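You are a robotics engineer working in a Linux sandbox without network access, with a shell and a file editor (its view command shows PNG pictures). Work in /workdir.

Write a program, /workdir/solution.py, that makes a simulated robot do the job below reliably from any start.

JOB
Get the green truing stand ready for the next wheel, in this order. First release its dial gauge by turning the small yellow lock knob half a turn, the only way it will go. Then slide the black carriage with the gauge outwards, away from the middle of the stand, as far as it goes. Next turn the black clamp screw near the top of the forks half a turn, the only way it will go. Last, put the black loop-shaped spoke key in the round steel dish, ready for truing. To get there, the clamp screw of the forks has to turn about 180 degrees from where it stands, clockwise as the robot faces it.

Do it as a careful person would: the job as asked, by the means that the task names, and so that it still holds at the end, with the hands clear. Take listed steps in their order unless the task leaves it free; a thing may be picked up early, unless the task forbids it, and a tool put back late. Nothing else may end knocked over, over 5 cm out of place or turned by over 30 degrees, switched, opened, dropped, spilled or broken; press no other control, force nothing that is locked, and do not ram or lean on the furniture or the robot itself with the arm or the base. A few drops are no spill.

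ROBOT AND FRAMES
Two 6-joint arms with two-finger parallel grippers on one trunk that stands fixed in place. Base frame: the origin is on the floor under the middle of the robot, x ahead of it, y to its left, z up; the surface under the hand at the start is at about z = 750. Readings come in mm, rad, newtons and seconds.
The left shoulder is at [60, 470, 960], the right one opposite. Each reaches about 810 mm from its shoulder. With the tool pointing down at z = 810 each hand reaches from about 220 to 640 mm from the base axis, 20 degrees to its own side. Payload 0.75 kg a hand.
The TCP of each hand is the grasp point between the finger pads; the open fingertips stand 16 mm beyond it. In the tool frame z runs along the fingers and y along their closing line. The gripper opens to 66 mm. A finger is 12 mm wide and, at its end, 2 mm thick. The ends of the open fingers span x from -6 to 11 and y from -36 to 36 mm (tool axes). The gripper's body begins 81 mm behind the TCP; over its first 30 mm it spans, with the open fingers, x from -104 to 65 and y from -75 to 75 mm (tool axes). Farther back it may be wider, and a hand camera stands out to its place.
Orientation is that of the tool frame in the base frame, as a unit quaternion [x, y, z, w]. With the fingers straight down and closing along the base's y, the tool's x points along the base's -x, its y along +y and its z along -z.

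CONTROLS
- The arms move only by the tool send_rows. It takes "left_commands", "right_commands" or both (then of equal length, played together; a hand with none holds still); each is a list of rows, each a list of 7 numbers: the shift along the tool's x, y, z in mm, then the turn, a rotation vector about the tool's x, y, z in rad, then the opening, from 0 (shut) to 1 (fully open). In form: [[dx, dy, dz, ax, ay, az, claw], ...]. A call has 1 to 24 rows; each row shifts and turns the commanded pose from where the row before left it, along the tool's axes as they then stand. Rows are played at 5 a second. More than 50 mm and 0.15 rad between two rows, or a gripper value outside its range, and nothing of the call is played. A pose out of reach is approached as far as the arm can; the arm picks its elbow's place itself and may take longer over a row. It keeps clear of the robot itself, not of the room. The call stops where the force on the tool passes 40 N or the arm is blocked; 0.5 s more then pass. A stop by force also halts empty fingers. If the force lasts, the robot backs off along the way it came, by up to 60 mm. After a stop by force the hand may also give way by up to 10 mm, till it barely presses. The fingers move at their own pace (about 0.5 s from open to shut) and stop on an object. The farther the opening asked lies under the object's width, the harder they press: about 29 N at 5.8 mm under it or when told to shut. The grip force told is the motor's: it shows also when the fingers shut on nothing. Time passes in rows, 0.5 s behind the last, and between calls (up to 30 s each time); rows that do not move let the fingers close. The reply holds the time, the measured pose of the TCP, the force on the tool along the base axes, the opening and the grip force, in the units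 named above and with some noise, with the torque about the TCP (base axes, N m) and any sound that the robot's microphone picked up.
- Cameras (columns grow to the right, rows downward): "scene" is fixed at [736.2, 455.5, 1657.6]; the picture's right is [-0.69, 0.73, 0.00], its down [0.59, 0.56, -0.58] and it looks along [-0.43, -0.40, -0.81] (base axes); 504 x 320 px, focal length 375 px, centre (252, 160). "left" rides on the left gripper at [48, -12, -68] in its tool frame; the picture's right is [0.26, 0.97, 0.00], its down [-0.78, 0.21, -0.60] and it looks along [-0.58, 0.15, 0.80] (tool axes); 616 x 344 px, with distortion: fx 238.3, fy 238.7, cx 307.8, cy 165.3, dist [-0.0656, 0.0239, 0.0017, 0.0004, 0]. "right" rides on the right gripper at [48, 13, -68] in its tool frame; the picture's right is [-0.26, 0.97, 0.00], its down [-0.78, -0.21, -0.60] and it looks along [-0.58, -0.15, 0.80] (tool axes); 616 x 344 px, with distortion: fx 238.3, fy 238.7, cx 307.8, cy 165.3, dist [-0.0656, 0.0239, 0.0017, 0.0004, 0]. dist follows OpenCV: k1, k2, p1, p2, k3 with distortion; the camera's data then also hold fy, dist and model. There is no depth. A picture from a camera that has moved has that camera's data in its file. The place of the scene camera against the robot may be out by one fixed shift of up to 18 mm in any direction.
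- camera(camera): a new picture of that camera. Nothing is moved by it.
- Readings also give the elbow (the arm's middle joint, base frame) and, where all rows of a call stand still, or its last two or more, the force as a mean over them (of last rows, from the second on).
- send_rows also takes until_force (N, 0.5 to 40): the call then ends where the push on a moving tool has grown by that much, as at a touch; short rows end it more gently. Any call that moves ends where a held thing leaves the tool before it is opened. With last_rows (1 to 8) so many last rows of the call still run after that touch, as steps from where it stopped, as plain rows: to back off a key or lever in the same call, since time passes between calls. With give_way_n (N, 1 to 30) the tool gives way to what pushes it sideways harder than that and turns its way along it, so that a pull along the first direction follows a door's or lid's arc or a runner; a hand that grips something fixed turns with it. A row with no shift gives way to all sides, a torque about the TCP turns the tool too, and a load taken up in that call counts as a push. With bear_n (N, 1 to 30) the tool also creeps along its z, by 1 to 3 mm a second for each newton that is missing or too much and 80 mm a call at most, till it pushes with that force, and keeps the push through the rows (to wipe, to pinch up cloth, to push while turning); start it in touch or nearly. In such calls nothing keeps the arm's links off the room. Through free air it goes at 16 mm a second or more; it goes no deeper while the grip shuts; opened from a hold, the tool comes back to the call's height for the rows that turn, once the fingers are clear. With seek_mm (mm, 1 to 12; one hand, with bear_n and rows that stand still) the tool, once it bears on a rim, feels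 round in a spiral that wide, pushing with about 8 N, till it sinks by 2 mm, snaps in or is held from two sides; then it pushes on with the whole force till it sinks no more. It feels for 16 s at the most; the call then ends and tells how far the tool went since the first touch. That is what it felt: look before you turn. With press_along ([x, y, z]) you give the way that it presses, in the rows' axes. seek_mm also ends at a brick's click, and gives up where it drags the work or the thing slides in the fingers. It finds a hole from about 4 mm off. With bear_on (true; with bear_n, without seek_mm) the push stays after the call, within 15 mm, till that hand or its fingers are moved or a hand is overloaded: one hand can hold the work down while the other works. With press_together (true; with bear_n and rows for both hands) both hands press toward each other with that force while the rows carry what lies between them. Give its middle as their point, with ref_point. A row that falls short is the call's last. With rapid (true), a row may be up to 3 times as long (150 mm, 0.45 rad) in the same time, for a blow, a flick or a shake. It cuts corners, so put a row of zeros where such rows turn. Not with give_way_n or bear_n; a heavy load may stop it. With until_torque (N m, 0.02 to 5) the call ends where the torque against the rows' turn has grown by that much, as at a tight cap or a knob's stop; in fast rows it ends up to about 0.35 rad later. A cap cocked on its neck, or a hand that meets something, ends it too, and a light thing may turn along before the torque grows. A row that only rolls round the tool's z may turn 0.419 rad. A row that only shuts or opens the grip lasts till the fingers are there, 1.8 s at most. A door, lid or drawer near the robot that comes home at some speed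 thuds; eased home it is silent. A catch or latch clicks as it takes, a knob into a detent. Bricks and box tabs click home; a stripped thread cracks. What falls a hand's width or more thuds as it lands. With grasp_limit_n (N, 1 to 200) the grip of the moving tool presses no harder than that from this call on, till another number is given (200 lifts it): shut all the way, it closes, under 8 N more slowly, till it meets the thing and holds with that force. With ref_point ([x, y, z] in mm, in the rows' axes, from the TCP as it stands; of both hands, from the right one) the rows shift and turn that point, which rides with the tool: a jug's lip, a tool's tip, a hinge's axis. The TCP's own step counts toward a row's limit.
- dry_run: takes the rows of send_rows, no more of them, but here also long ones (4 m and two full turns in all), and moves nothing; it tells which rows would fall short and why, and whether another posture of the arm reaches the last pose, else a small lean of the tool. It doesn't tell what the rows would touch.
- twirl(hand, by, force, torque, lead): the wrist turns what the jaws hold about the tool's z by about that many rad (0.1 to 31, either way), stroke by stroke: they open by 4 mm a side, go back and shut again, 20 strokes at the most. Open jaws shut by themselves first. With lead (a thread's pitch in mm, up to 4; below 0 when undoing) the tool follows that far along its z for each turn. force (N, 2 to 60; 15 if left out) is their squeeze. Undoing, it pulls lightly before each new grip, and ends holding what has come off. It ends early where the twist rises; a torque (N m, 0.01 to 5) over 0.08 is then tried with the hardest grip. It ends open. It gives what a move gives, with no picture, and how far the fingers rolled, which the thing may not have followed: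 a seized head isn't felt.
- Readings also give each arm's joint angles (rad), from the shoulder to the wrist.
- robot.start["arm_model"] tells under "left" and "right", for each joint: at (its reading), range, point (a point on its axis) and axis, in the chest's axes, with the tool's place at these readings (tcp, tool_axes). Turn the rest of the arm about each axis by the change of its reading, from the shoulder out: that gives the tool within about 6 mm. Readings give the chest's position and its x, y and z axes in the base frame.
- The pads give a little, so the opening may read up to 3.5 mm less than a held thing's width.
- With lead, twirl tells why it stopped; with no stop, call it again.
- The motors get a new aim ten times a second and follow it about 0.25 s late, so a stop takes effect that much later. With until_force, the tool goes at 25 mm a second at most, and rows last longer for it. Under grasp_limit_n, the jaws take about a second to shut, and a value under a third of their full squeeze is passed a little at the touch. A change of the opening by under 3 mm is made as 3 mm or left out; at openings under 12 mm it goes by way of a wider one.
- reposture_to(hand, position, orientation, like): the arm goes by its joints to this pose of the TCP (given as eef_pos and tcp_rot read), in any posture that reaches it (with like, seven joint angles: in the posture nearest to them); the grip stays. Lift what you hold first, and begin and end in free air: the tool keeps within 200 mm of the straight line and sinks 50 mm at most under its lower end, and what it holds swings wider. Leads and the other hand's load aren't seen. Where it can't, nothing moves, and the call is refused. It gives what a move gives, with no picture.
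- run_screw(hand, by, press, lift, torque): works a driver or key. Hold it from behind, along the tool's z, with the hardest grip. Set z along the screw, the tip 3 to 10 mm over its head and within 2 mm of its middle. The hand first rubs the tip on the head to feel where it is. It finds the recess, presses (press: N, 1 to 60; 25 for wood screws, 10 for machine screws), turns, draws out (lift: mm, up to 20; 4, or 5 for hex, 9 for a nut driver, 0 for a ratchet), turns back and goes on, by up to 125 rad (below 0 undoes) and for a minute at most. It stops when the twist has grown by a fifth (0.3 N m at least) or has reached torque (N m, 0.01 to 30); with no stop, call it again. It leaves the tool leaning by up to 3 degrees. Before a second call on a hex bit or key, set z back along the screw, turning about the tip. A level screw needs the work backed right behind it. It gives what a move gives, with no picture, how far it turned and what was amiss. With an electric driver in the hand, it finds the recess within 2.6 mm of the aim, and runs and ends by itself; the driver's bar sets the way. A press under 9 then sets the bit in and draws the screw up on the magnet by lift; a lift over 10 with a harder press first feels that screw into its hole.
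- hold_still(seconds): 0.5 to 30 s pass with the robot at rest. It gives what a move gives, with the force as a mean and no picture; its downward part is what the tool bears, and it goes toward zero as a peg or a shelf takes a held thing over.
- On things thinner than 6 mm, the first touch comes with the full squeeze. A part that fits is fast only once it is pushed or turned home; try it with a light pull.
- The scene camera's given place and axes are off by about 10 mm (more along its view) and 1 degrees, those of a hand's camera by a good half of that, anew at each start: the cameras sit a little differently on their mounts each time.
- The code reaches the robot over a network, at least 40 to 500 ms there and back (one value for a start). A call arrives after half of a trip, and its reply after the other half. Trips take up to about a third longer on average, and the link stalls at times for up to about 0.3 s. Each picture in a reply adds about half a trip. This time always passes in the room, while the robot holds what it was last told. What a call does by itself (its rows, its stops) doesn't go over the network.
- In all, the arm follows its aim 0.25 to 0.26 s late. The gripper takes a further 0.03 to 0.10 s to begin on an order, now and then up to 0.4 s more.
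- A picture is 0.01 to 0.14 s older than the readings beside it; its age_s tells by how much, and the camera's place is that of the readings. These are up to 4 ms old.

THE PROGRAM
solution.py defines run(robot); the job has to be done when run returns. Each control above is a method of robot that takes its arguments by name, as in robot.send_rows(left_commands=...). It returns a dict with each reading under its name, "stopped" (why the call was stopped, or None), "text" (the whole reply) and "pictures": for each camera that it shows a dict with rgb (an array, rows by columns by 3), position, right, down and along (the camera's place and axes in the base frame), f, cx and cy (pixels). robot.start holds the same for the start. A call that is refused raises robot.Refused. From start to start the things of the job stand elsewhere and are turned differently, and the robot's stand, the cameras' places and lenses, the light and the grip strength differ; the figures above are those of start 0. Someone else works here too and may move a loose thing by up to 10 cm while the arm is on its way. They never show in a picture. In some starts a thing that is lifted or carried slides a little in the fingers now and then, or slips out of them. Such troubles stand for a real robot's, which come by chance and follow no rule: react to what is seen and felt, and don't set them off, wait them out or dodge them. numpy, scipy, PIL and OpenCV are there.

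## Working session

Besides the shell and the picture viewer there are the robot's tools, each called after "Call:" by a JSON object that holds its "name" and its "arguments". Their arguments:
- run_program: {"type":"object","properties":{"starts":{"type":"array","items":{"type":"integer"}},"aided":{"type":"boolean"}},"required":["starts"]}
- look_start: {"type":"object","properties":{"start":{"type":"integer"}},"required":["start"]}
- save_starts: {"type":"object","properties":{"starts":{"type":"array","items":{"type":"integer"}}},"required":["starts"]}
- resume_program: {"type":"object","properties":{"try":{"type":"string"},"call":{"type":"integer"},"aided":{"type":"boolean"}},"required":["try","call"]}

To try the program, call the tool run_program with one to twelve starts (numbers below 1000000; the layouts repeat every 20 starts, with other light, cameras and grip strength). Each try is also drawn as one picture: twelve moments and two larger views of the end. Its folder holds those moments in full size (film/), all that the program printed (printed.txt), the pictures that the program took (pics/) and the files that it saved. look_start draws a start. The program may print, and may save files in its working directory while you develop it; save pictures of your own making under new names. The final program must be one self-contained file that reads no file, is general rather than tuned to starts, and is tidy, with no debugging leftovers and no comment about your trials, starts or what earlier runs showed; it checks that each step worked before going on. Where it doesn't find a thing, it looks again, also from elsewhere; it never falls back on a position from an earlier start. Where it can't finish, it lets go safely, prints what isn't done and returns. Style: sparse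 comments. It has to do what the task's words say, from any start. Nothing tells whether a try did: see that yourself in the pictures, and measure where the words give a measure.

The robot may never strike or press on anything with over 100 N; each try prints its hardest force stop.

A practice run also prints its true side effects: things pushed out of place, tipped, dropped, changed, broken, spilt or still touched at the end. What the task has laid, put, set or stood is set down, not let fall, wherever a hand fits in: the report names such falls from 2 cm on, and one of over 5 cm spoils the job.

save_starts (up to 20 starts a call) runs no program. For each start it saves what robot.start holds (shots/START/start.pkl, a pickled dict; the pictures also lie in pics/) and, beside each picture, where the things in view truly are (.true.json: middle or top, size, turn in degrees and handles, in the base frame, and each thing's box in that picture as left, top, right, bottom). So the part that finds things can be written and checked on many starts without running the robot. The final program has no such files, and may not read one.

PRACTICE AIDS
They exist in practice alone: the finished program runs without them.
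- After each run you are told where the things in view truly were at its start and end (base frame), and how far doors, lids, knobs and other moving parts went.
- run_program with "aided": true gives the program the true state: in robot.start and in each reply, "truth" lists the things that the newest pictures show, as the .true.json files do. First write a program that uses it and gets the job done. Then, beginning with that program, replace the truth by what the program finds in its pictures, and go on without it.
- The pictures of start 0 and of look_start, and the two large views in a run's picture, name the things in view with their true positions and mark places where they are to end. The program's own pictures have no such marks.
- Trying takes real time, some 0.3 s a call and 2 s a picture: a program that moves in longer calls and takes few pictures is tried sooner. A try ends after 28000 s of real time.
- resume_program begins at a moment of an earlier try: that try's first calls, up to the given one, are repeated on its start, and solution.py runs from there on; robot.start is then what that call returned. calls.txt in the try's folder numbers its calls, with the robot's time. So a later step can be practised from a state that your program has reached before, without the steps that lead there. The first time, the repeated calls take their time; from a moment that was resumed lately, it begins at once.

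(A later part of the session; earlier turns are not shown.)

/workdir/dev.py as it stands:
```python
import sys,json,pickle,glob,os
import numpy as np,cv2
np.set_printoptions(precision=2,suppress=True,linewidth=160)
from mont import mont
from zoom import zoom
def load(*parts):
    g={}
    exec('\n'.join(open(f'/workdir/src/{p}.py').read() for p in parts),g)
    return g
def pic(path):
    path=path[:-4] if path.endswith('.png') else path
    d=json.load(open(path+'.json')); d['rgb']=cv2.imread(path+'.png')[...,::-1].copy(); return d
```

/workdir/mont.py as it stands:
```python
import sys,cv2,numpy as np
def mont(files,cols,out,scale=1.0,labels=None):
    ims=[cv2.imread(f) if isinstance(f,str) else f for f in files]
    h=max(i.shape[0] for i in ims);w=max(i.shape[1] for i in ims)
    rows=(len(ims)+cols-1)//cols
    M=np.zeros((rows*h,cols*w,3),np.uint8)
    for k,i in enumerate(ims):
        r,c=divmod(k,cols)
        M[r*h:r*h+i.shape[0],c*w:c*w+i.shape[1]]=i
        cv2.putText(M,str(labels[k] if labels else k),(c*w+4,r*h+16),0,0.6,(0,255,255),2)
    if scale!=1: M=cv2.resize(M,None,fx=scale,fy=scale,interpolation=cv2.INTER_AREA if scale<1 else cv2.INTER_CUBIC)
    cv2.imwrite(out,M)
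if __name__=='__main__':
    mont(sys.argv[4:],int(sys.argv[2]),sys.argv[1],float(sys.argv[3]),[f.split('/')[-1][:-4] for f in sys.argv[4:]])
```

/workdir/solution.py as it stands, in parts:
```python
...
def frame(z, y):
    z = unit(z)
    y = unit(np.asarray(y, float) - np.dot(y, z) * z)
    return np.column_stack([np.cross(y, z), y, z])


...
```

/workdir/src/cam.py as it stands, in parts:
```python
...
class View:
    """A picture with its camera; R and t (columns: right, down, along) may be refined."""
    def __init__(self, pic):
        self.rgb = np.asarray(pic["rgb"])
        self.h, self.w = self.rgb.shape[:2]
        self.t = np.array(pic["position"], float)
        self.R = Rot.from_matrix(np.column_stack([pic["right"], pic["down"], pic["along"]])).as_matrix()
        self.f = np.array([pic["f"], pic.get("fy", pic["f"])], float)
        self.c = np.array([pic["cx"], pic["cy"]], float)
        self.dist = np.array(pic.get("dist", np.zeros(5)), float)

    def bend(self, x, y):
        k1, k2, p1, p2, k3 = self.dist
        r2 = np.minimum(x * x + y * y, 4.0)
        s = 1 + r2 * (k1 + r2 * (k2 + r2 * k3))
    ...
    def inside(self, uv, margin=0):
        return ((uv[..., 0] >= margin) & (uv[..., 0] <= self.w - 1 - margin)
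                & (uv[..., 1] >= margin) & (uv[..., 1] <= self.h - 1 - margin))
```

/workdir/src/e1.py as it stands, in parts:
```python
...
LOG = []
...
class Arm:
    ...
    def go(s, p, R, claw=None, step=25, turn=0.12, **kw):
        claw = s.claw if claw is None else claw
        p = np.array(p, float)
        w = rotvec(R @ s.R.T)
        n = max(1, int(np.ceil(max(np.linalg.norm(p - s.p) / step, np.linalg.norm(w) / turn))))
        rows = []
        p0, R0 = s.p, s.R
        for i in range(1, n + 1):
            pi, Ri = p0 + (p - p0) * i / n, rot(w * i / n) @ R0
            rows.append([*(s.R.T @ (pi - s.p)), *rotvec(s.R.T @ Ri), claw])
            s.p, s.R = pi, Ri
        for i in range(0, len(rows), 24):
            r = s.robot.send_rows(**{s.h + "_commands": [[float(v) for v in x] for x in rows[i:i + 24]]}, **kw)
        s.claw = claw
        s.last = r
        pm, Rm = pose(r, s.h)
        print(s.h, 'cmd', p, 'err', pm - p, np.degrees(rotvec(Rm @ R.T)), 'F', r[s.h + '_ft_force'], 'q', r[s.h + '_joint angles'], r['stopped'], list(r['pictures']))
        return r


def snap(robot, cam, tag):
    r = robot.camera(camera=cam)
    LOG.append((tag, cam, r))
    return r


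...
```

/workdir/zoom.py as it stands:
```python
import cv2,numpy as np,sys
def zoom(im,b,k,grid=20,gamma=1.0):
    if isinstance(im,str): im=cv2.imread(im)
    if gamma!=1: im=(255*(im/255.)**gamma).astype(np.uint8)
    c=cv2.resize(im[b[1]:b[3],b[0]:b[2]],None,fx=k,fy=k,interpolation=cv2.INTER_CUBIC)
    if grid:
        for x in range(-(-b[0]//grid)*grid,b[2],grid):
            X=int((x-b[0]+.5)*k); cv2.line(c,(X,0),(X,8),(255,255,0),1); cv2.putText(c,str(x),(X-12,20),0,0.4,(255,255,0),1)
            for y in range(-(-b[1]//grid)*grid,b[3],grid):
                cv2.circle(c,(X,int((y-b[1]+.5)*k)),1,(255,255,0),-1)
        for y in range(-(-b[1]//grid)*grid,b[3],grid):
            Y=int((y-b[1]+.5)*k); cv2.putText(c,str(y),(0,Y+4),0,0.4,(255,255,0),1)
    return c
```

View /workdir/v/a.png

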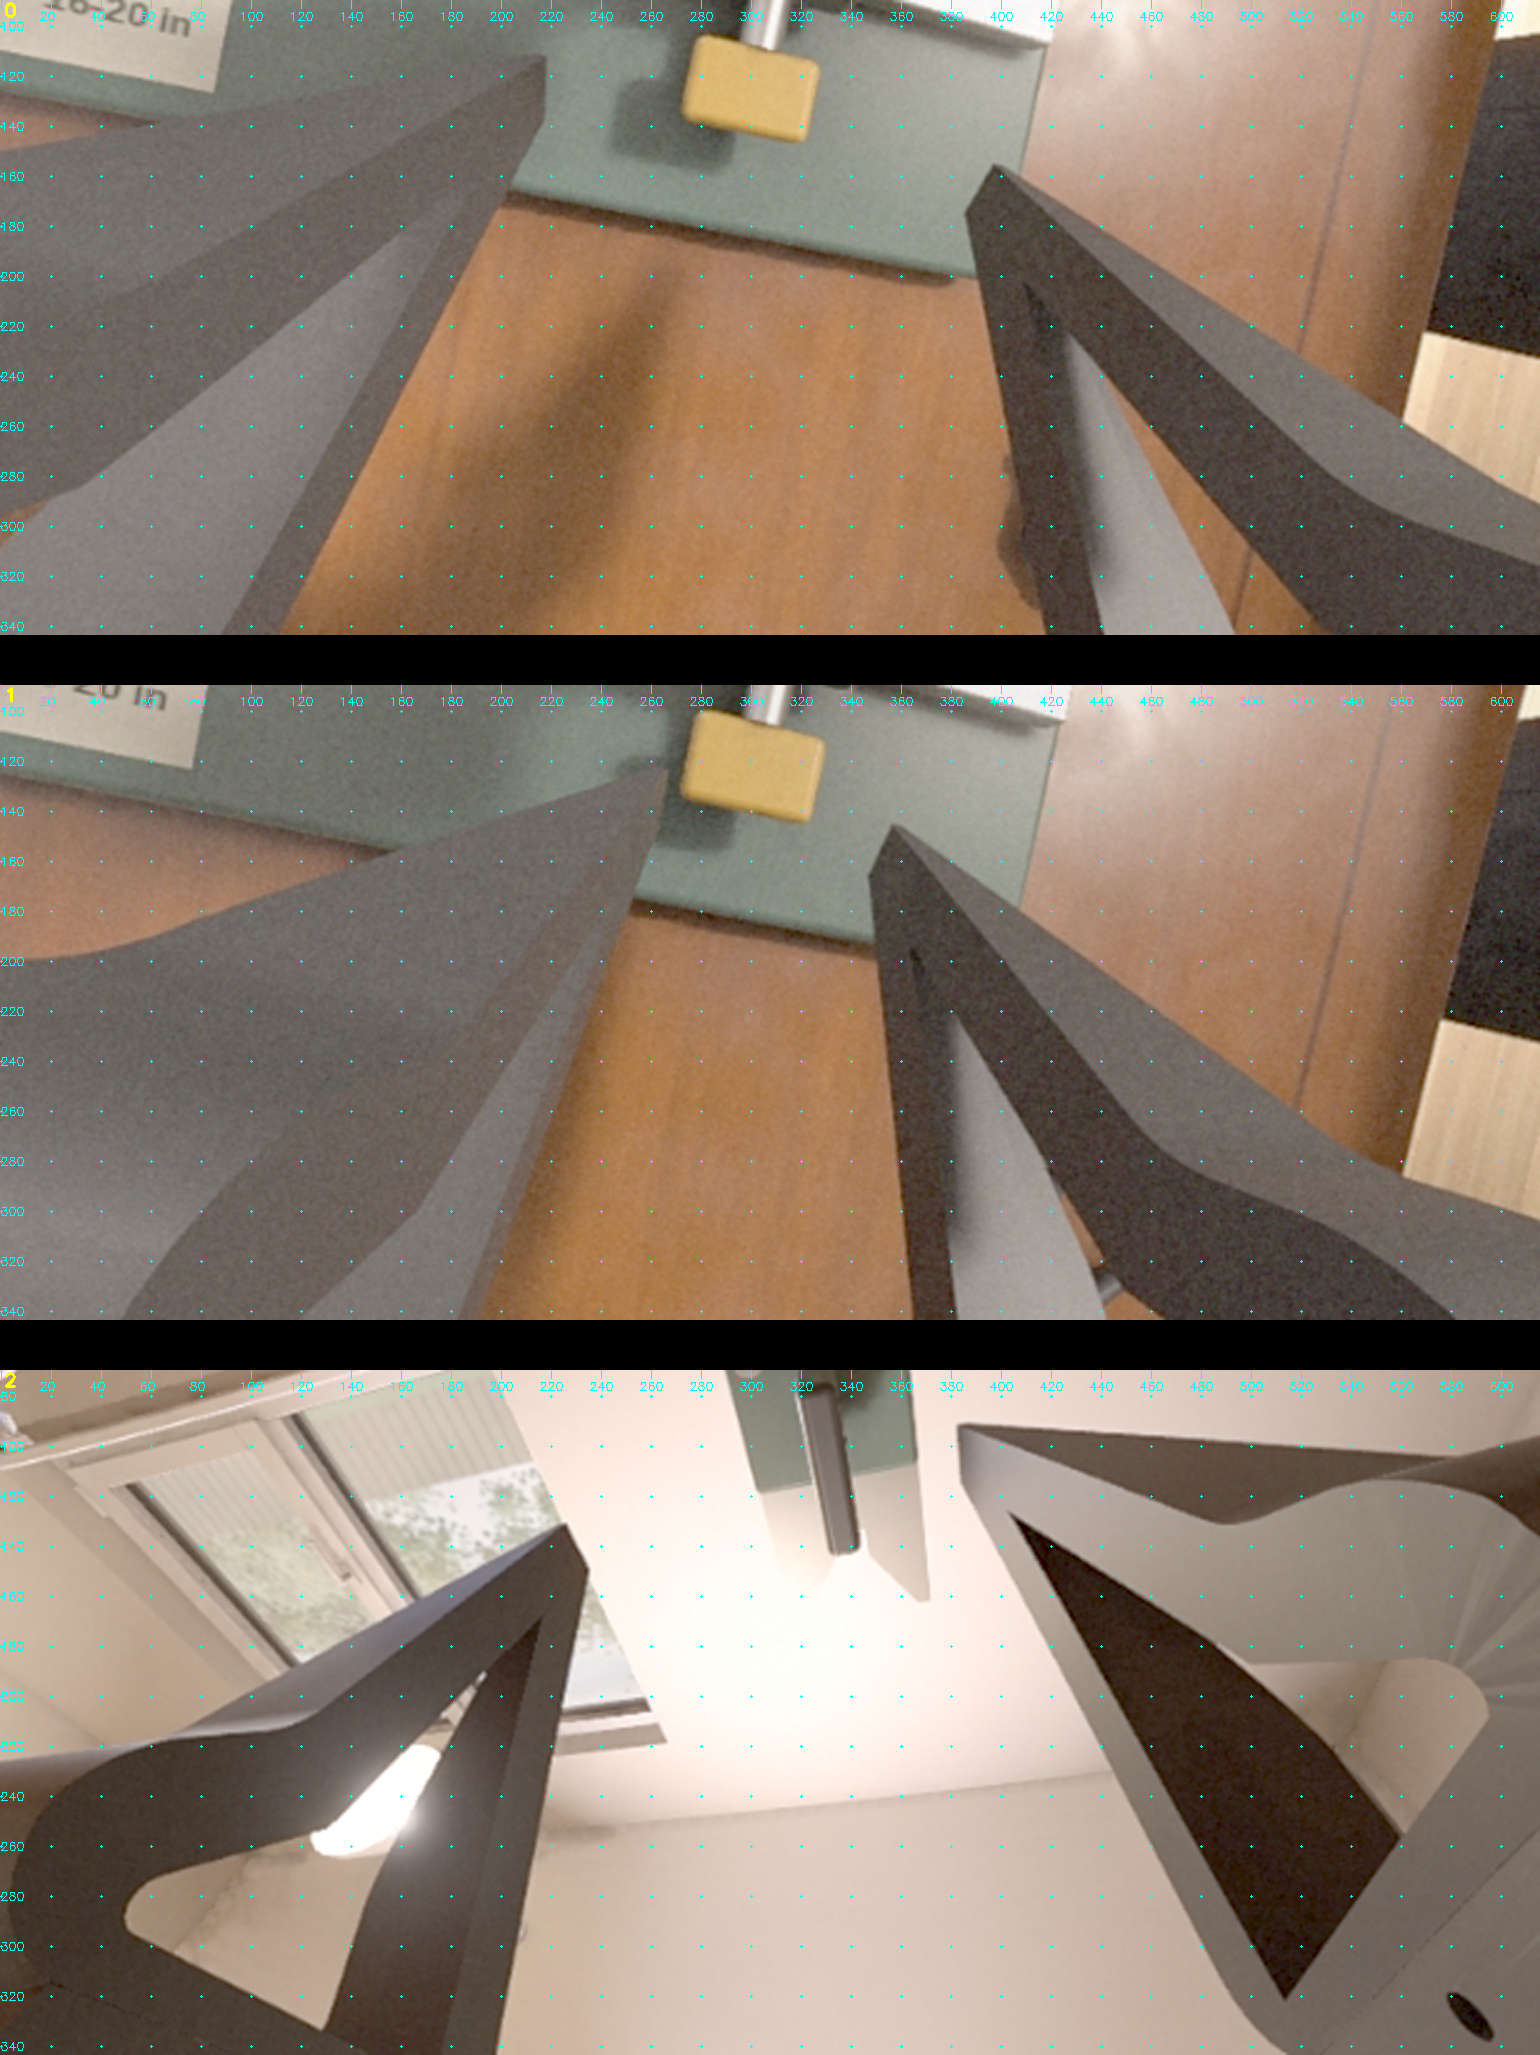

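```bash
cd /workdir
cat > src/fit.py <<'E'
class Solid:
    """A convex body between two parallel polygons; `cue` names the contrast along its outline."""

    def __init__(self, cue, bottom, top):
        self.cue = cue
        a, b = np.array(bottom, float), np.array(top, float)
        n = len(a)
        self.corners = np.vstack([a, b])
        self.centre = self.corners.mean(0)
        i = np.arange(n)
        j = (i + 1) % n
        cap = np.cross(a[1] - a[0], a[2] - a[1])
        normals = np.vstack([np.cross(a[j] - a, b - a), cap, cap])
        anchors = np.vstack([a, a[0], b[0]])
        normals *= np.sign(((anchors - self.centre) * normals).sum(1))[:, None]
        self.normals = normals / np.linalg.norm(normals, axis=1)[:, None]
        self.offsets = (self.normals * anchors).sum(1)
        self.edges = np.vstack([np.c_[i, j, i, np.full(n, n)], np.c_[i + n, j + n, i, np.full(n, n + 1)],
                                np.c_[j, j + n, i, j]])

    def outline(self, eye):
        front = self.normals @ eye > self.offsets
        return self.edges[front[self.edges[:, 2]] != front[self.edges[:, 3]], :2]

    def hides(self, P, eye, margin=0.0):
        den = (eye - P) @ self.normals.T
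        s = (self.offsets + margin - P @ self.normals.T) / np.where(np.abs(den) < 1e-9, 1e-9, den)
        enter = np.where(den < 0, s, -np.inf).max(1)
        leave = np.where(den >= 0, s, np.inf).min(1)
        return (leave > np.maximum(enter, 0.001)) & (enter < 1)


def prism(cue, polygon, half, centre, axes):
    flat = np.c_[polygon, np.zeros(len(polygon))] @ axes.T + centre
    return Solid(cue, flat - half * axes[:, 2], flat + half * axes[:, 2])


def box(cue, xs, ys, zs, turn=(0, 0, 0)):
    span = np.array([xs, ys, zs], float)
    half = np.abs(span[:, 1] - span[:, 0]) / 2
    return prism(cue, half[:2] * np.array([(-1, -1), (1, -1), (1, 1), (-1, 1)]), half[2], span.mean(1), rot(turn))


def rod(cue, centre, axis, radius, half, sides=16):
    a = (np.arange(sides) + 0.5) * 2 * np.pi / sides
    return prism(cue, radius * np.c_[np.cos(a), np.sin(a)], half, centre, frame(axis, np.roll(axis, 1)))


class Outline:
    """Points on the visible outlines of solids, as seen from the camera pose (R, t)."""

    def __init__(self, view, solids, R, t, step=4.0, margin=3):
        rows = []
        for k, s in enumerate(solids):
            if s.cue is None:
                continue
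            for a, b in s.outline(t):
                length = np.linalg.norm(s.corners[b] - s.corners[a])
                reach = np.linalg.norm((s.corners[a] + s.corners[b]) / 2 - t)
                n = int(np.clip(length * view.f[0] / reach / step, 1, 160 / step))
                trim = min(1.2 / length, 0.3)
                rows += [(k, a, b, trim + (1 - 2 * trim) * (m + 0.5) / n) for m in range(n)]
        self.index = np.array(rows).reshape(-1, 4)
        P, T = self.points(solids)
        which = self.index[:, 0].astype(int)
        uv = view.project(P, R, t)
        keep = view.inside(uv, margin) & ((P - t) @ R[:, 2] > 0.45 * np.linalg.norm(P - t, axis=1))
        for k, s in enumerate(solids):
            keep &= ~(s.hides(P, t, 2.0 if s.cue is None else -0.05) & (which != k))
        if view.covered is not None:
            px = np.clip(uv, 0, [view.w - 1, view.h - 1]).astype(int)
            keep &= ~view.covered[px[:, 1], px[:, 0]]
        self.index, self.which, self.P, self.uv = self.index[keep], which[keep], P[keep], uv[keep]
        d = view.project(self.P + 0.01 * T[keep], R, t) - self.uv
        n = np.c_[d[:, 1], -d[:, 0]] / (np.linalg.norm(d, axis=1)[:, None] + 1e-12)
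        inward = self.P + 0.02 * (np.array([s.centre for s in solids])[self.which] - self.P)
        self.n = n * np.sign(((self.uv - view.project(inward, R, t)) * n).sum(1))[:, None]
        self.cue = np.array([s.cue or 0 for s in solids])[self.which]

    def points(self, solids):
        first = np.cumsum([0] + [len(s.corners) for s in solids])[self.index[:, 0].astype(int)]
        corners = np.vstack([s.corners for s in solids])
        A, B = (corners[first + self.index[:, c].astype(int)] for c in (1, 2))
        return A + (B - A) * self.index[:, 3:], B - A


PLAIN, GREEN, YELLOW, BRIGHT, DARK = range(1, 6)


def contrast(cue, inner, outer):
    """Strength of the step from inner to outer colours; about 1 is a faint but clear edge."""
    a, b = inner.mean(-1) + 20, outer.mean(-1) + 20
    light = (a - b) / np.sqrt(50 * (a + b))
    hue = (inner + 20) / a[..., None] - (outer + 20) / b[..., None]
    hue = hue * np.sqrt((a + b) / 200)[..., None]
    plain = np.sqrt(light ** 2 + 2 * (hue ** 2).sum(-1))
    green = 1.5 * (hue[..., 1] - hue[..., 0])
    yellow = hue[..., 0] - hue[..., 2]
    return np.select([cue == GREEN, cue == YELLOW, cue == BRIGHT, cue == DARK],
                     [green, yellow, light, np.where(light < 0.01, plain, plain / 3)], plain) / 0.04


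def find_edges(view, line, reach):
    """Offset along each normal to the best edge within reach (px), and the trust in it."""
    s = np.arange(-reach - 1.5, reach + 1.6, 0.5)
    side = np.c_[-line.n[:, 1], line.n[:, 0]][:, None]
    uv = line.uv[:, None] + line.n[:, None] * s[None, :, None]
    c = sum(view.sample(uv + side * o) for o in (-1.2, 0, 1.2)) / 3
    G = contrast(line.cue[:, None], c[:, :-4], c[:, 4:])
    s = s[3:-3]
    mid = G[:, 1:-1]
    peaks = mid * ((mid >= G[:, 2:]) & (mid > G[:, :-2]))
    k = (np.sqrt(np.clip(peaks, 0, 9)) * np.exp(-(s / (reach + 0.5)) ** 2)).argmax(1)
    i = np.arange(len(k))
    a, b, c = G[i, k], G[i, k + 1], G[i, k + 2]
    return s[k] + 0.25 * np.clip((a - c) / (a - 2 * b + c - 1e-9), -1, 1), np.clip(peaks[i, k] - 0.6, 0, 1)


def support(view, line):
    """For each outline point, how well it sits on an edge (0 to 1)."""
    if not len(line.uv):
        return np.zeros(0)
    d, w = find_edges(view, line, 2)
    return w * np.exp(-0.5 * (d / 0.9) ** 2)


class PoseFit:
    """Fits a camera pose to the outlines of solids, from a guess with errors about a pivot."""

    def __init__(self, view, solids, R, t, pivot, sigma_turn, sigma_shift):
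        self.view, self.solids, self.R0, self.t0, self.pivot = view, solids, R, t, pivot
        self.sigma = np.r_[np.radians(sigma_turn) * np.ones(3), sigma_shift * np.ones(3)]

    def pose(self, x):
        x = x * self.sigma
        turn = rot(x[:3])
        return turn @ self.R0, self.pivot + turn @ (self.t0 - self.pivot) + x[3:]

    def project(self, P, x):
        return self.view.project(P, *self.pose(x))

    def jacobian(self, P, x):
        uv = self.project(P, x)
        return uv, np.stack([(self.project(P, x + 0.01 * e) - uv) / 0.01 for e in np.eye(6)], -1)

    def refine(self, x, reaches, step=4.0):
        for reach in reaches:
            line = Outline(self.view, self.solids, *self.pose(x), step)
            if len(line.uv) < 8:
                break
            d, trust = find_edges(self.view, line, reach)
            J = np.einsum("na,nak->nk", line.n, self.jacobian(line.P, x)[1])
            dx = np.zeros(6)
            for scale in np.array([2, 1, 0.7, 0.5]) * max(reach / 2.5, 1):
                w = 0.3 * trust / (1 + ((d - J @ dx) / scale) ** 2) ** 2 / max(reach / 2.5, 1) ** 2
                dx = np.linalg.solve((J.T * w) @ J + np.eye(6), (J.T * w) @ d - x)
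            x = x + dx
        return x

    def score(self, x):
        s = support(self.view, Outline(self.view, self.solids, *self.pose(x)))
        return s.sum() / (len(s) + 20)

    def candidates(self, draws, keep):
        """Slides the outline over the picture, for several poses drawn from the guess's errors."""
        view = self.view
        line = Outline(view, self.solids, self.R0, self.t0, 7.0)
        if len(line.uv) < 8:
            return []
        J = self.jacobian(line.P, np.zeros(6))[1].mean(0)
        spread = J @ J.T
        gain = J.T @ np.linalg.inv(spread)
        r = int(np.clip(1.6 * np.sqrt(spread.diagonal().max()), 3, 24))
        bins = np.round(np.arctan2(line.n[:, 1], line.n[:, 0]) * 8 / np.pi).astype(int) % 16
        kinds, layer = np.unique(line.cue * 16 + bins, return_inverse=True)
        pad = r + 20
        maps = np.stack([np.pad(view.edge_map(k // 16, k % 16), pad, constant_values=0.3) for k in kinds])
        windows = np.lib.stride_tricks.sliding_window_view(maps, (2 * r + 1, 2 * r + 1), (1, 2))
        shifts = 2.0 * np.stack(np.meshgrid(np.arange(-r, r + 1), np.arange(-r, r + 1)), -1)
        cost = 0.008 * ((shifts @ gain.T) ** 2).sum(-1)
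        rng = np.random.default_rng(0)
        found = []
        for k in range(draws):
            x = rng.normal(size=6) * (k > 0)
            x -= gain @ (J @ x)
            at = np.round(self.project(line.P, x) / 2).astype(int) + pad - r
            at = np.clip(at, 0, np.array(windows.shape[2:0:-1]) - 1)
            fit = windows[layer, at[:, 1], at[:, 0]].mean(0) - cost - 0.004 * x @ x
            best = np.unravel_index(fit.argmax(), fit.shape)
            found.append((fit[best], x + gain @ shifts[best]))
        return [x for _, x in sorted(found, key=lambda f: -f[0])[:keep]]

    def solve(self, draws=60, keep=5):
        tries = [self.refine(x, (6, 4, 3), 7.0) for x in [np.zeros(6)] + self.candidates(draws, keep)]
        x = self.refine(max(tries, key=lambda x: self.score(x) - 0.003 * x @ x), (3, 2, 2))
        return (*self.pose(x), self.score(x))
E
python3 - <<'E'
s=open('/workdir/src/cam.py').read()
s=s.replace('''np.zeros(5)), float)
''','''np.zeros(5)), float)
        self.smooth = cv2.GaussianBlur(self.rgb.astype(np.float32), (0, 0), 0.8)
        self.covered = None
        self.maps = {}
''')
s+='''
    def sample(self, uv):
        m = uv.astype(np.float32)
        return cv2.remap(self.smooth, m[..., 0], m[..., 1], cv2.INTER_LINEAR, borderMode=cv2.BORDER_REPLICATE)

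    def edge_map(self, cue, direction):
        """At half size: the nearness of an edge whose normal points in one of 16 directions."""
        if (cue, direction) not in self.maps:
            n = np.array([np.cos(direction * np.pi / 8), np.sin(direction * np.pi / 8)])
            uv = np.stack(np.meshgrid(np.arange(0, self.w, 2), np.arange(0, self.h, 2)), -1)
            side = np.array([-n[1], n[0]])
            across = contrast(np.array(cue), self.sample(uv - 1.3 * n), self.sample(uv + 1.3 * n))
            along = contrast(np.array(PLAIN), self.sample(uv - 1.3 * side), self.sample(uv + 1.3 * side))
            edge = np.clip((across - 1.5 * along - 0.2) / 2, 0, 1).astype(np.float32)
            self.maps[cue, direction] = cv2.GaussianBlur(cv2.dilate(edge, np.ones((3, 3))), (0, 0), 0.8)
        return self.maps[cue, direction]
'''
open('/workdir/src/cam.py','w').write(s)
E
cat >> dev.py <<'E'
def overlay(g,v,sol,R,t,k=2,b=None,gamma=.7,im=None):
    ln=g['Outline'](v,sol,R,t,2.0); s=g['support'](v,ln)
    b=b or (0,0,v.w,v.h)
    if im is None: im=zoom(v.rgb[...,::-1].copy(),b,k,0,gamma)
    for p,q in zip(ln.uv,s): cv2.circle(im,tuple(int(a) for a in np.round((p+.5-b[:2])*k-.5)),1,(0,255,0) if q>.4 else (255,0,255),-1)
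    return im
def adjust(g,items,model,par,free,reaches=(4,3,2,2),prior=3.0,verbose=True):
    """items: dicts with v,R,t (current), R0,t0,st,ss (priors), args. Joint Gauss-Newton on poses and parameters."""
    rot,rotvec=g['rot'],g['rotvec']; p0=dict(par)
    for reach in reaches:
        m=len(free); blocks=[]
        for it in items:
            v=it['v']; sol=model(par,**it.get('args',{})); ln=g['Outline'](v,sol,it['R'],it['t'])
            d,tr=g['find_edges'](v,ln,reach)
            Jp=np.zeros((len(d),m))
            for k,n in enumerate(free):
                q=dict(par); q[n]+=.05
                Jp[:,k]=((v.project(ln.points(model(q,**it.get('args',{})))[0],it['R'],it['t'])-ln.uv)*ln.n).sum(1)/.05
            Jx=np.stack([((v.project(ln.P,rot(e[:3]*1e-4)@it['R'],it['t']+e[3:]*1e-4)-ln.uv)*ln.n).sum(1)/1e-4 for e in np.eye(6)],1)
            x0=np.r_[rotvec(it['R']@it['R0'].T),it['t']-it['t0']]; W=1/np.r_[[np.radians(it['st'])]*3,[it['ss']]*3]**2
            blocks.append([d,tr,Jp,Jx,x0,W,np.zeros(6)])
        dp=np.zeros(m); pv=np.array([par[n]-p0[n] for n in free])
        for sc in np.array([2,1,.7,.5])*max(reach/2.5,1):
            A=np.eye(m)/prior**2; b=-pv/prior**2; keep=[]
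            for d,tr,Jp,Jx,x0,W,dx in blocks:
                w=.3*tr/(1+((d-Jp@dp-Jx@dx)/sc)**2)**2
                Hxx=np.linalg.inv((Jx.T*w)@Jx+np.diag(W)); Hpx=(Jp.T*w)@Jx; bx=(Jx.T*w)@d-W*x0
                A+=(Jp.T*w)@Jp-Hpx@Hxx@Hpx.T; b+=(Jp.T*w)@d-Hpx@Hxx@bx; keep.append((Hxx,Hpx,bx))
            dp=np.linalg.solve(A,b)
            for B,(Hxx,Hpx,bx) in zip(blocks,keep): B[6]=Hxx@(bx-Hpx.T@dp)
        for k,n in enumerate(free): par[n]+=dp[k]
        for it,B in zip(items,blocks): it['R']=rot(B[6][:3])@it['R']; it['t']=it['t']+B[6][3:]
    sd=np.sqrt(np.diag(np.linalg.inv(A)))
    if verbose: print(' '.join(f'{n}={par[n]:.2f}({s:.2f})' for n,s in zip(free,sd)))
    return par
E
cat > t3.py <<'E'
from dev import *
import time
g=load('kin','cam','fit'); globals().update(g)
par=dict(x0=-6,x1=6,th=2,x0b=-6,x1b=17,tb=17,gi=0,gb=0,zt=16)
def model(p,w=66):
    out=[]
    for s in(-1,1):
        h=w/2
        tip=[(x,s*(h+p['gi']+y),p['zt']) for x,y in[(p['x0'],0),(p['x1'],0),(p['x1'],p['th']),(p['x0'],p['th'])]]
        base=[(x,s*(h+p['gb']+y),-20) for x,y in[(p['x0b'],0),(p['x1b'],0),(p['x1b'],p['tb']),(p['x0b'],p['tb'])]]
        out.append(Solid(DARK,base,tip))
    return out
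items=[]
for s in range(20):
    d=pickle.load(open(f'shots/{s}/start.pkl','rb'))
    for h in('left','right'):
        v=View(d['pictures'][h]); Rt=Rot.from_quat(d[h+'_tcp_rot']).as_matrix(); pt=np.array(d[h+'_eef_pos'])
        R0,t0=Rt.T@v.R,Rt.T@(v.t-pt)
        items.append(dict(v=v,R0=R0,t0=t0,st=.5,ss=4,args=dict(w=d[h+'_gripper_width'])))
for it in items[:2]: print(it['t0'],it['R0'])
for rnd in range(3):
    T=time.time()
    for it in items:
        it['R'],it['t'],it['q']=PoseFit(it['v'],model(par,**it['args']),it['R0'],it['t0'],it['t0'],.5,4).solve(40,3)
    print(time.time()-T,np.array([it['q'] for it in items]))
    adjust(g,items,model,par,['x0','x1','th','x0b','x1b','tb','gi','gb','zt'],(6,4,3,2))
D=np.array([np.r_[it['t']-it['t0'],np.degrees(rotvec(it['R']@it['R0'].T))] for it in items])
print(D[::2].mean(0),D[::2].std(0),D[1::2].mean(0),D[1::2].std(0))
mont([overlay(g,it['v'],model(par,**it['args']),it['R'],it['t'],1.5,(30,50,590,344)) for it in items[:4]],2,'v/a.png')
E
python3 t3.py
```

```text
[ 48.98 -12.46 -67.51] [[ 0.26 -0.78 -0.58]
 [ 0.97  0.21  0.15]
 [ 0.   -0.6   0.8 ]]
[ 49.04  12.56 -67.29] [[-0.26 -0.78 -0.58]
 [ 0.97 -0.21 -0.15]
 [ 0.   -0.6   0.8 ]]
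4.411405324935913 [0.25 0.24 0.21 0.19 0.22 0.22 0.21 0.22 0.26 0.23 0.22 0.21 0.17 0.23 0.24 0.24 0.28 0.22 0.21 0.19 0.26 0.23 0.23 0.24 0.22 0.23 0.21 0.23 0.26 0.22 0.19
 0.23 0.19 0.21 0.23 0.21 0.24 0.23 0.27 0.24]
x0=1.30(0.81) x1=10.22(0.73) th=2.08(0.43) x0b=-8.26(0.84) x1b=15.03(0.67) tb=15.83(0.28) gi=-2.68(0.40) gb=-0.26(0.40) zt=9.40(0.60)
1.3387088775634766 [0.56 0.53 0.52 0.47 0.54 0.5  0.58 0.54 0.58 0.56 0.55 0.49 0.57 0.55 0.57 0.48 0.52 0.5  0.3  0.57 0.51 0.54 0.55 0.55 0.55 0.55 0.49 0.48 0.49 0.5  0.53
 0.48 0.5  0.51 0.53 0.42 0.53 0.38 0.56 0.55]
x0=1.48(0.80) x1=10.46(0.72) th=2.14(0.38) x0b=-9.34(0.86) x1b=15.83(0.66) tb=14.47(0.26) gi=-2.31(0.40) gb=0.63(0.42) zt=10.27(0.58)
1.2928822040557861 [0.58 0.55 0.53 0.49 0.57 0.51 0.58 0.54 0.58 0.58 0.56 0.52 0.58 0.57 0.59 0.49 0.52 0.52 0.3  0.58 0.55 0.56 0.57 0.56 0.56 0.58 0.53 0.51 0.52 0.5  0.55
 0.54 0.51 0.53 0.55 0.4  0.54 0.38 0.56 0.57]
x0=1.03(0.80) x1=10.13(0.72) th=2.05(0.36) x0b=-10.14(0.87) x1b=15.99(0.66) tb=13.74(0.24) gi=-1.97(0.40) gb=1.06(0.42) zt=11.19(0.57)
[-0.99  1.74  2.31 -0.09 -0.    0.04] [3.51 3.52 4.79 0.17 0.14 0.25] [ 1.11 -1.68 -1.2   0.    0.01  0.08] [2.32 2.65 3.94 0.17 0.08 0.31]
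```

View /workdir/v/a.png

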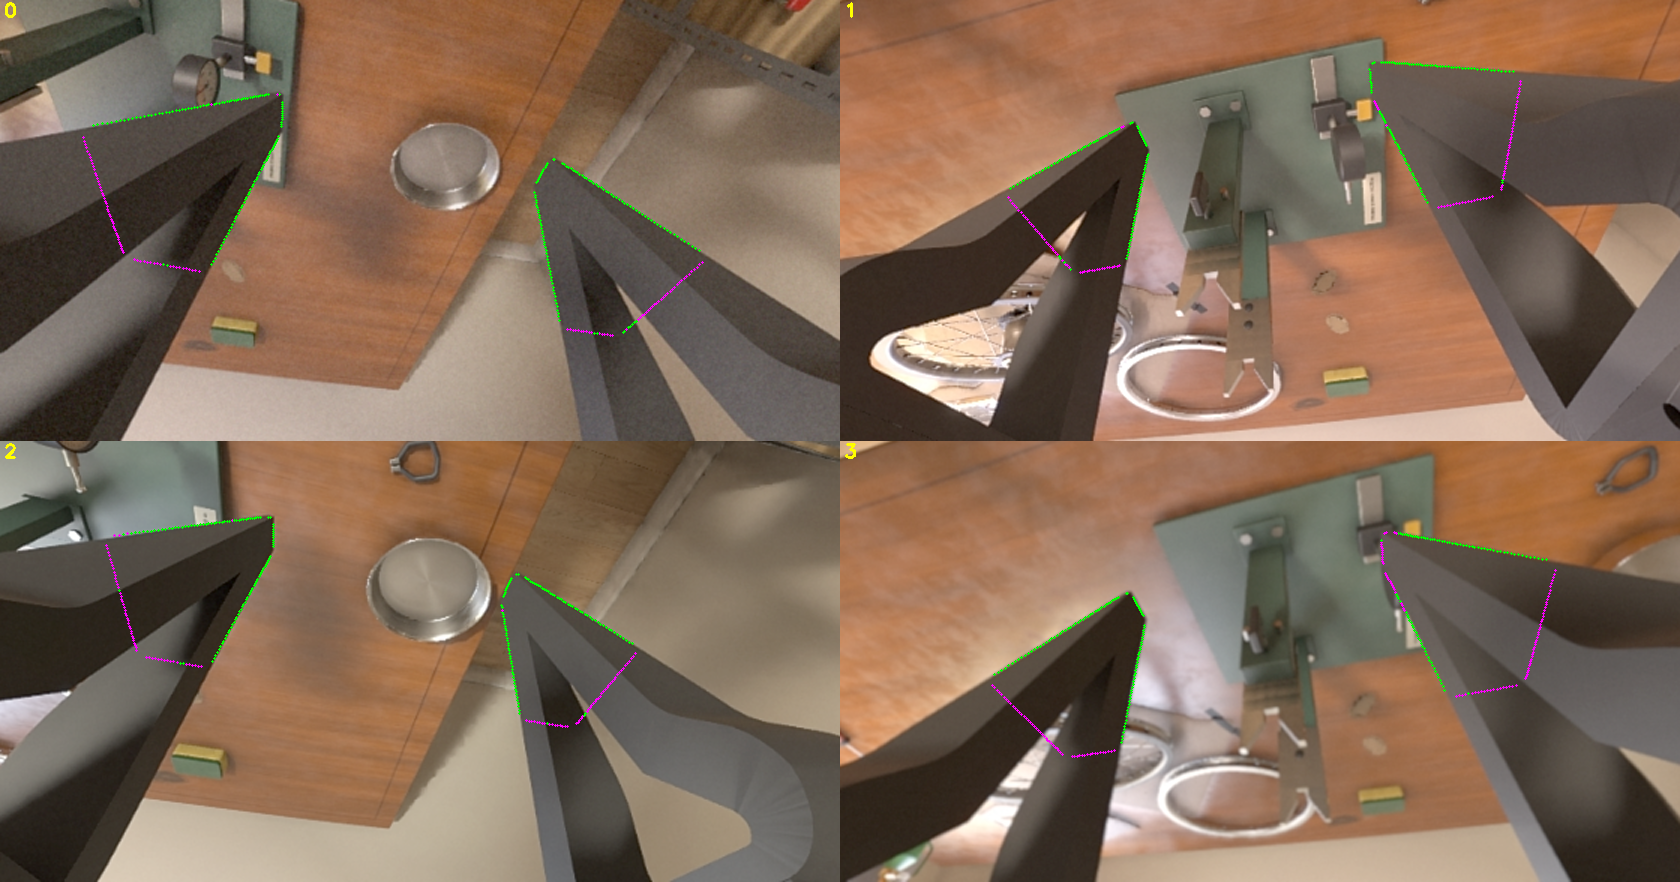

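```bash
cd /workdir; python3 - <<'E'
s=open('src/e1.py').read()
s=s[:s.index('def snap')]
s=s.replace("        print(s.h, 'cmd'","        if r['stopped']: print(s.h, 'cmd'")
s+='''
def snap(robot, A, tag):
    r = robot.camera(camera=A.h)
    LOG.append(dict(tag=tag, h=A.h, pic=r['pictures'][A.h], pose=pose(A.last, A.h), w=A.last[A.h + '_gripper_width'], q=A.last[A.h + '_joint angles'], truth=r.get('truth'), cmd=(A.p, A.R)))
    return r


def tilt(e):
    e = np.radians(e)
    return frame([0, -np.cos(e), -np.sin(e)], [1, 0, 0])


def run(robot):
    L, R = Arm(robot, 'left'), Arm(robot, 'right')
    th = robot.start['truth']
    th = th['things'] if isinstance(th, dict) else th
    th = {t['name']: t for t in th}
    O = np.array(th['truing stand']['centre']); O[2] = 750
    for A in (L, R):
        for c in (0.65, 0.35, 0.12, 1.0):
            A.go(A.p, A.R, c)
            A.go(A.p, A.R, c)
            snap(robot, A, 'open')
    K = O + [-69, 123, 31]
    T = tilt(60)
    L.go(K + [0, 120, 220], T)
    snap(robot, L, 'knob')
    for d in (130, 80, 45):
        L.go(K - T[:, 2] * d, T)
        snap(robot, L, 'knob')
    L.go(K - T[:, 2] * 45 + [-40, 0, 0], T)
    snap(robot, L, 'knob')
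    L.go(K + [0, 120, 220], T)
    L.go(K + [-60, 120, 120], frame([0.3, -1, -1.5], [-1, 0, 0]))
    snap(robot, L, 'knob')
    L.go([330, 330, 1050], frame([0, 0, -1], [0, 1, 0]))
    W = O + [-105, -35, 190]
    R.go(W + [-130, -30, 90], frame([1, 0, -1], [0, 1, 0]))
    snap(robot, R, 'screw')
    H = frame([1, 0, 0], [0, 1, 0])
    R.go(W + [-90, 0, 0], H)
    snap(robot, R, 'screw')
    for k in range(3):
        R.go(R.p, rot([-np.pi / 3, 0, 0]) @ R.R)
        snap(robot, R, 'screw')
    R.go(W + [-45, 0, 0], R.R)
    snap(robot, R, 'screw')
    R.go(W + [-60, -70, 10], rot([0, 0, 0.8]) @ R.R)
    snap(robot, R, 'screw')
    pickle.dump((O, robot.start, LOG), open('log.pkl', 'wb'))
'''
open('src/e2.py','w').write(s)
E
cat src/kin.py src/e2.py > solution.py
```

```text
(no output)
```

Call:
{"name": "run_program", "arguments": {"starts": [1,6,12,19], "aided": true}}

```text
start 1: the program ran to its end; ended at 46 s after 53 calls; force stops 0; side effects: none; picture: runs/003_start1/film.png
truly, at the start (base frame, mm): lock knob of the gauge middle [431.0, 58.0, 781.0], turned to 180.0 degrees (shut 0.0, open 180.0); gauge carriage middle [431.0, 23.0, 837.0], slid to 0.0 (shut 0.0, open 40.0); clamp screw of the forks middle [395.0, -100.0, 940.0], turned to 0.0 degrees (shut 0.0, open 1080.0); spoke key middle [432.0, 293.0, 754.0], turned -67.0 degrees; steel parts dish middle [570.0, 343.0, 771.0], turned 166.0 degrees; moving fork middle [437.0, -100.0, 954.0], slid to 0.0 (shut 0.0, open 7.0); gauge needle middle [431.0, 32.0, 867.0], turned to -0.0 degrees (shut -5.0, open 600.0); gauge plunger middle [483.0, 21.0, 863.0], slid to -0.0 (shut 0.0, open 8.0); truing stand middle [500.0, -65.0, 879.0], turned -180.0 degrees
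truly, at the end (base frame, mm): lock knob of the gauge middle [431.0, 58.0, 781.0], turned to 180.0 degrees (shut 0.0, open 180.0); gauge carriage middle [431.0, 23.0, 837.0], slid to 0.0 (shut 0.0, open 40.0); clamp screw of the forks middle [395.0, -100.0, 940.0], turned to 0.0 degrees (shut 0.0, open 1080.0); spoke key middle [432.0, 293.0, 754.0], turned -67.0 degrees; steel parts dish middle [570.0, 343.0, 771.0], turned 166.0 degrees; moving fork middle [437.0, -100.0, 954.0], slid to 0.0 (shut 0.0, open 7.0); gauge needle middle [431.0, 32.0, 867.0], turned to -0.0 degrees (shut -5.0, open 600.0); truing stand middle [500.0, -65.0, 879.0], turned -180.0 degrees
truly, parts that move: lock knob of the gauge turns from 0 (shut) to 180 (open) degrees: 180 at the start, 180 to 180 on the way, 180 at the end; gauge carriage slides from 0 (shut) to 40 (open) mm: 0 at the start, 0 to 0 on the way, 0 at the end; clamp screw of the forks turns from 0 (shut) to 1080 (open) degrees: 0 at the start, 0 to 0 on the way, 0 at the end; moving fork slides from 0 (shut) to 7 (open) mm: 0 at the start, 0 to 0 on the way, 0 at the end; gauge needle turns from -5 (shut) to 600 (open) degrees: -0 at the start, -0 to -0 on the way, -0 at the end; gauge plunger slides from 0 (shut) to 8 (open) mm: -0 at the start, -0 to -0 on the way, -0 at the end

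start 6: the program ran to its end; ended at 48 s after 53 calls; force stops 0; side effects: none; picture: runs/003_start6/film.png
truly, at the start (base frame, mm): lock knob of the gauge middle [381.0, 58.0, 781.0], turned to 180.0 degrees (shut 0.0, open 180.0); gauge carriage middle [381.0, 23.0, 837.0], slid to 0.0 (shut 0.0, open 40.0); clamp screw of the forks middle [345.0, -100.0, 940.0], turned to 0.0 degrees (shut 0.0, open 1080.0); spoke key middle [289.0, 266.0, 754.0], turned -51.0 degrees; steel parts dish middle [464.0, 238.0, 771.0], turned 115.0 degrees; moving fork middle [387.0, -100.0, 954.0], slid to 0.0 (shut 0.0, open 7.0); gauge needle middle [381.0, 32.0, 867.0], turned to -0.0 degrees (shut -5.0, open 600.0); gauge plunger middle [433.0, 21.0, 863.0], slid to -0.0 (shut 0.0, open 8.0); truing stand middle [450.0, -65.0, 879.0], turned -180.0 degrees
truly, at the end (base frame, mm): lock knob of the gauge middle [381.0, 58.0, 781.0], turned to 180.0 degrees (shut 0.0, open 180.0); gauge carriage middle [381.0, 23.0, 837.0], slid to 0.0 (shut 0.0, open 40.0); clamp screw of the forks middle [345.0, -100.0, 940.0], turned to 0.0 degrees (shut 0.0, open 1080.0); spoke key middle [289.0, 266.0, 754.0], turned -51.0 degrees; steel parts dish middle [464.0, 238.0, 771.0], turned 115.0 degrees; moving fork middle [387.0, -100.0, 954.0], slid to 0.0 (shut 0.0, open 7.0); gauge needle middle [381.0, 32.0, 867.0], turned to -0.0 degrees (shut -5.0, open 600.0); gauge plunger middle [433.0, 21.0, 863.0], slid to -0.0 (shut 0.0, open 8.0); truing stand middle [450.0, -65.0, 879.0], turned -180.0 degrees
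truly, parts that move: lock knob of the gauge turns from 0 (shut) to 180 (open) degrees: 180 at the start, 180 to 180 on the way, 180 at the end; gauge carriage slides from 0 (shut) to 40 (open) mm: 0 at the start, 0 to 0 on the way, 0 at the end; clamp screw of the forks turns from 0 (shut) to 1080 (open) degrees: 0 at the start, 0 to 0 on the way, 0 at the end; moving fork slides from 0 (shut) to 7 (open) mm: 0 at the start, 0 to 0 on the way, 0 at the end; gauge needle turns from -5 (shut) to 600 (open) degrees: -0 at the start, -0 to -0 on the way, -0 at the end; gauge plunger slides from 0 (shut) to 8 (open) mm: -0 at the start, -0 to -0 on the way, -0 at the end

start 12: the program ran to its end; ended at 49 s after 53 calls; force stops 0; side effects: none; picture: runs/003_start12/film.png
truly, at the start (base frame, mm): lock knob of the gauge middle [431.0, -42.0, 781.0], turned to 180.0 degrees (shut 0.0, open 180.0); gauge carriage middle [431.0, -77.0, 837.0], slid to 0.0 (shut 0.0, open 40.0); clamp screw of the forks middle [395.0, -200.0, 940.0], turned to 0.0 degrees (shut 0.0, open 1080.0); spoke key middle [372.0, 136.0, 754.0], turned 87.0 degrees; steel parts dish middle [588.0, 177.0, 771.0], turned 108.0 degrees; moving fork middle [437.0, -200.0, 954.0], slid to 0.0 (shut 0.0, open 7.0); gauge plunger middle [483.0, -79.0, 863.0], slid to -0.0 (shut 0.0, open 8.0); truing stand middle [500.0, -165.0, 879.0], turned 180.0 degrees
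truly, at the end (base frame, mm): lock knob of the gauge middle [431.0, -42.0, 781.0], turned to 180.0 degrees (shut 0.0, open 180.0); gauge carriage middle [431.0, -77.0, 837.0], slid to 0.0 (shut 0.0, open 40.0); clamp screw of the forks middle [395.0, -200.0, 940.0], turned to 0.0 degrees (shut 0.0, open 1080.0); spoke key middle [372.0, 136.0, 754.0], turned 87.0 degrees; steel parts dish middle [588.0, 177.0, 771.0], turned 108.0 degrees; moving fork middle [437.0, -200.0, 954.0], slid to 0.0 (shut 0.0, open 7.0); truing stand middle [500.0, -165.0, 879.0], turned 180.0 degrees; spoke 28 anticlockwise of the valve hole middle [653.0, -561.0, 846.0], turned to -0.0 degrees (shut 0.0, open 25.0)
truly, parts that move: lock knob of the gauge turns from 0 (shut) to 180 (open) degrees: 180 at the start, 180 to 180 on the way, 180 at the end; gauge carriage slides from 0 (shut) to 40 (open) mm: 0 at the start, 0 to 0 on the way, 0 at the end; clamp screw of the forks turns from 0 (shut) to 1080 (open) degrees: 0 at the start, 0 to 0 on the way, 0 at the end; moving fork slides from 0 (shut) to 7 (open) mm: 0 at the start, 0 to 0 on the way, 0 at the end; gauge plunger slides from 0 (shut) to 8 (open) mm: -0 at the start, -0 to -0 on the way, -0 at the end; gauge needle turns from -5 (shut) to 600 (open) degrees: -0 at the start, -0 to -0 on the way, -0 at the end; spoke 28 anticlockwise of the valve hole turns from 0 (shut) to 25 (open) degrees: -0 at the start, -0 to -0 on the way, -0 at the end; spoke 26 anticlockwise of the valve hole turns from 0 (shut) to 25 (open) degrees: -0 at the start, -0 to -0 on the way, -0 at the end

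start 19: the program ran to its end; ended at 69 s after 53 calls; force stops 0; side effects: none; picture: runs/003_start19/film.png
truly, at the start (base frame, mm): lock knob of the gauge middle [481.0, 8.0, 781.0], turned to 180.0 degrees (shut 0.0, open 180.0); gauge carriage middle [481.0, -27.0, 837.0], slid to 0.0 (shut 0.0, open 40.0); clamp screw of the forks middle [445.0, -150.0, 940.0], turned to 0.0 degrees (shut 0.0, open 1080.0); spoke key middle [424.0, 148.0, 754.0], turned -96.0 degrees; steel parts dish middle [562.0, 141.0, 771.0], turned 7.0 degrees; moving fork middle [487.0, -150.0, 954.0], slid to 0.0 (shut 0.0, open 7.0); gauge plunger middle [533.0, -29.0, 863.0], slid to -0.0 (shut 0.0, open 8.0); truing stand middle [550.0, -115.0, 879.0], turned 180.0 degrees
truly, at the end (base frame, mm): lock knob of the gauge middle [481.0, 8.0, 781.0], turned to 180.0 degrees (shut 0.0, open 180.0); gauge carriage middle [481.0, -27.0, 837.0], slid to 0.0 (shut 0.0, open 40.0); clamp screw of the forks middle [445.0, -150.0, 940.0], turned to 0.0 degrees (shut 0.0, open 1080.0); spoke key middle [424.0, 148.0, 754.0], turned -96.0 degrees; steel parts dish middle [562.0, 141.0, 771.0], turned 7.0 degrees; moving fork middle [487.0, -150.0, 954.0], slid to 0.0 (shut 0.0, open 7.0); gauge needle middle [481.0, -18.0, 867.0], turned to -0.0 degrees (shut -5.0, open 600.0); gauge plunger middle [533.0, -29.0, 863.0], slid to -0.0 (shut 0.0, open 8.0); truing stand middle [550.0, -115.0, 879.0], turned 180.0 degrees
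truly, parts that move: lock knob of the gauge turns from 0 (shut) to 180 (open) degrees: 180 at the start, 180 to 180 on the way, 180 at the end; gauge carriage slides from 0 (shut) to 40 (open) mm: 0 at the start, 0 to 0 on the way, 0 at the end; clamp screw of the forks turns from 0 (shut) to 1080 (open) degrees: 0 at the start, 0 to 0 on the way, 0 at the end; moving fork slides from 0 (shut) to 7 (open) mm: 0 at the start, 0 to 0 on the way, 0 at the end; gauge plunger slides from 0 (shut) to 8 (open) mm: -0 at the start, -0 to -0 on the way, -0 at the end; gauge needle turns from -5 (shut) to 600 (open) degrees: -0 at the start, -0 to -0 on the way, -0 at the end; spoke 28 anticlockwise of the valve hole turns from 0 (shut) to 25 (open) degrees: -0 at the start, -0 to -0 on the way, -0 at the end; spoke 26 anticlockwise of the valve hole turns from 0 (shut) to 25 (open) degrees: -0 at the start, -0 to -0 on the way, -0 at the end
```

```bash
cd /workdir; python3 - <<'E'
s=open('dev.py').read()
a=s.index("            v=it['v']; sol=model"); b=s.index("            x0=np.r_")
body=s[a:b]
new="            acc=[]\n            for v,args in it.get('views') or [(it['v'],it.get('args',{}))]:\n"+''.join('    '+l+'\n' for l in body.replace("v=it['v']; ","").replace("it.get('args',{})","args").splitlines())+"                acc.append((d,tr,Jp,Jx))\n            d,tr,Jp,Jx=[np.concatenate(a) for a in zip(*acc)]\n"
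open('dev.py','w').write(s[:a]+new+s[b:])
s=open('t3.py').read()
s=s.replace("par=dict(x0=-6,x1=6,th=2,x0b=-6,x1b=17,tb=17,gi=0,gb=0,zt=16)","par=dict(x0=1,x1=10,th=2,x0b=-10,x1b=16,tb=13.7,gi=-2,gb=1,zt=11)")
s=s[:s.index("for it in items[:2]")]+'''
old=items; items=[]
for s in (1,6,12,19):
    O,st,LOG=pickle.load(open(f'runs/003_start{s}/log.pkl','rb'))
    for h in('left','right'):
        E=[e for e in LOG if e['tag']=='open' and e['h']==h]
        print([e['w'] for e in E],end=' ')
        v=View(E[-1]['pic']); pt,Rt=E[-1]['pose']
        R0,t0=Rt.T@v.R,Rt.T@(v.t-pt)
        items.append(dict(v=v,R0=R0,t0=t0,st=.5,ss=4,args=dict(w=E[-1]['w']),views=[(View(e['pic']),dict(w=e['w'])) for e in E]))
items+=old
for rnd in range(3):
    for it in items:
        if rnd!=2: it['R'],it['t'],it['q']=PoseFit(it['v'],model(par,**it['args']),it['R0'],it['t0'],it['t0'],.5,4).solve(40,3)
    for k in range(3):adjust(g,items,model,par,['x0','x1','th','x0b','x1b','tb','gi','gb','zt'],(8,5,3,2),verbose=k==2)
D=np.array([np.r_[it['t']-it['t0'],np.degrees(rotvec(it['R']@it['R0'].T))] for it in items])
print(D[::2].mean(0),D[::2].std(0),D[1::2].mean(0),D[1::2].std(0))
mont([overlay(g,v,model(par,**a),it['R'],it['t'],2,(130,70,490,300)) for it in items[:1] for v,a in it['views']],2,'v/a.png')
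'''
open('t3b.py','w').write(s)
E
python3 t3b.py
```

```text
[42.9, 23.1, 7.9, 66.0] [42.9, 23.1, 7.9, 66.0] [43.0, 23.0, 8.0, 66.0] [43.0, 23.0, 8.0, 66.0] [43.0, 23.1, 8.0, 65.9] [43.0, 23.1, 8.0, 65.9] [43.0, 23.0, 7.9, 65.9] [43.0, 23.0, 7.9, 66.1] x0=-2.20(0.56) x1=7.58(0.55) th=1.85(0.18) x0b=-14.34(0.56) x1b=14.44(0.55) tb=13.22(0.13) gi=0.06(0.05) gb=3.36(0.06) zt=13.99(0.21)
x0=-2.00(0.56) x1=7.78(0.55) th=1.80(0.18) x0b=-14.24(0.56) x1b=14.60(0.55) tb=13.32(0.12) gi=0.05(0.05) gb=3.39(0.06) zt=14.06(0.20)
x0=-2.00(0.56) x1=7.78(0.55) th=1.80(0.18) x0b=-14.24(0.56) x1b=14.60(0.55) tb=13.32(0.12) gi=0.05(0.05) gb=3.39(0.06) zt=14.07(0.21)
[-1.08  1.33  0.7  -0.1  -0.02  0.01] [3.83 4.05 4.56 0.25 0.2  0.28] [ 1.08 -1.33 -1.61 -0.05  0.02  0.01] [2.37 2.54 3.88 0.26 0.11 0.41]
```

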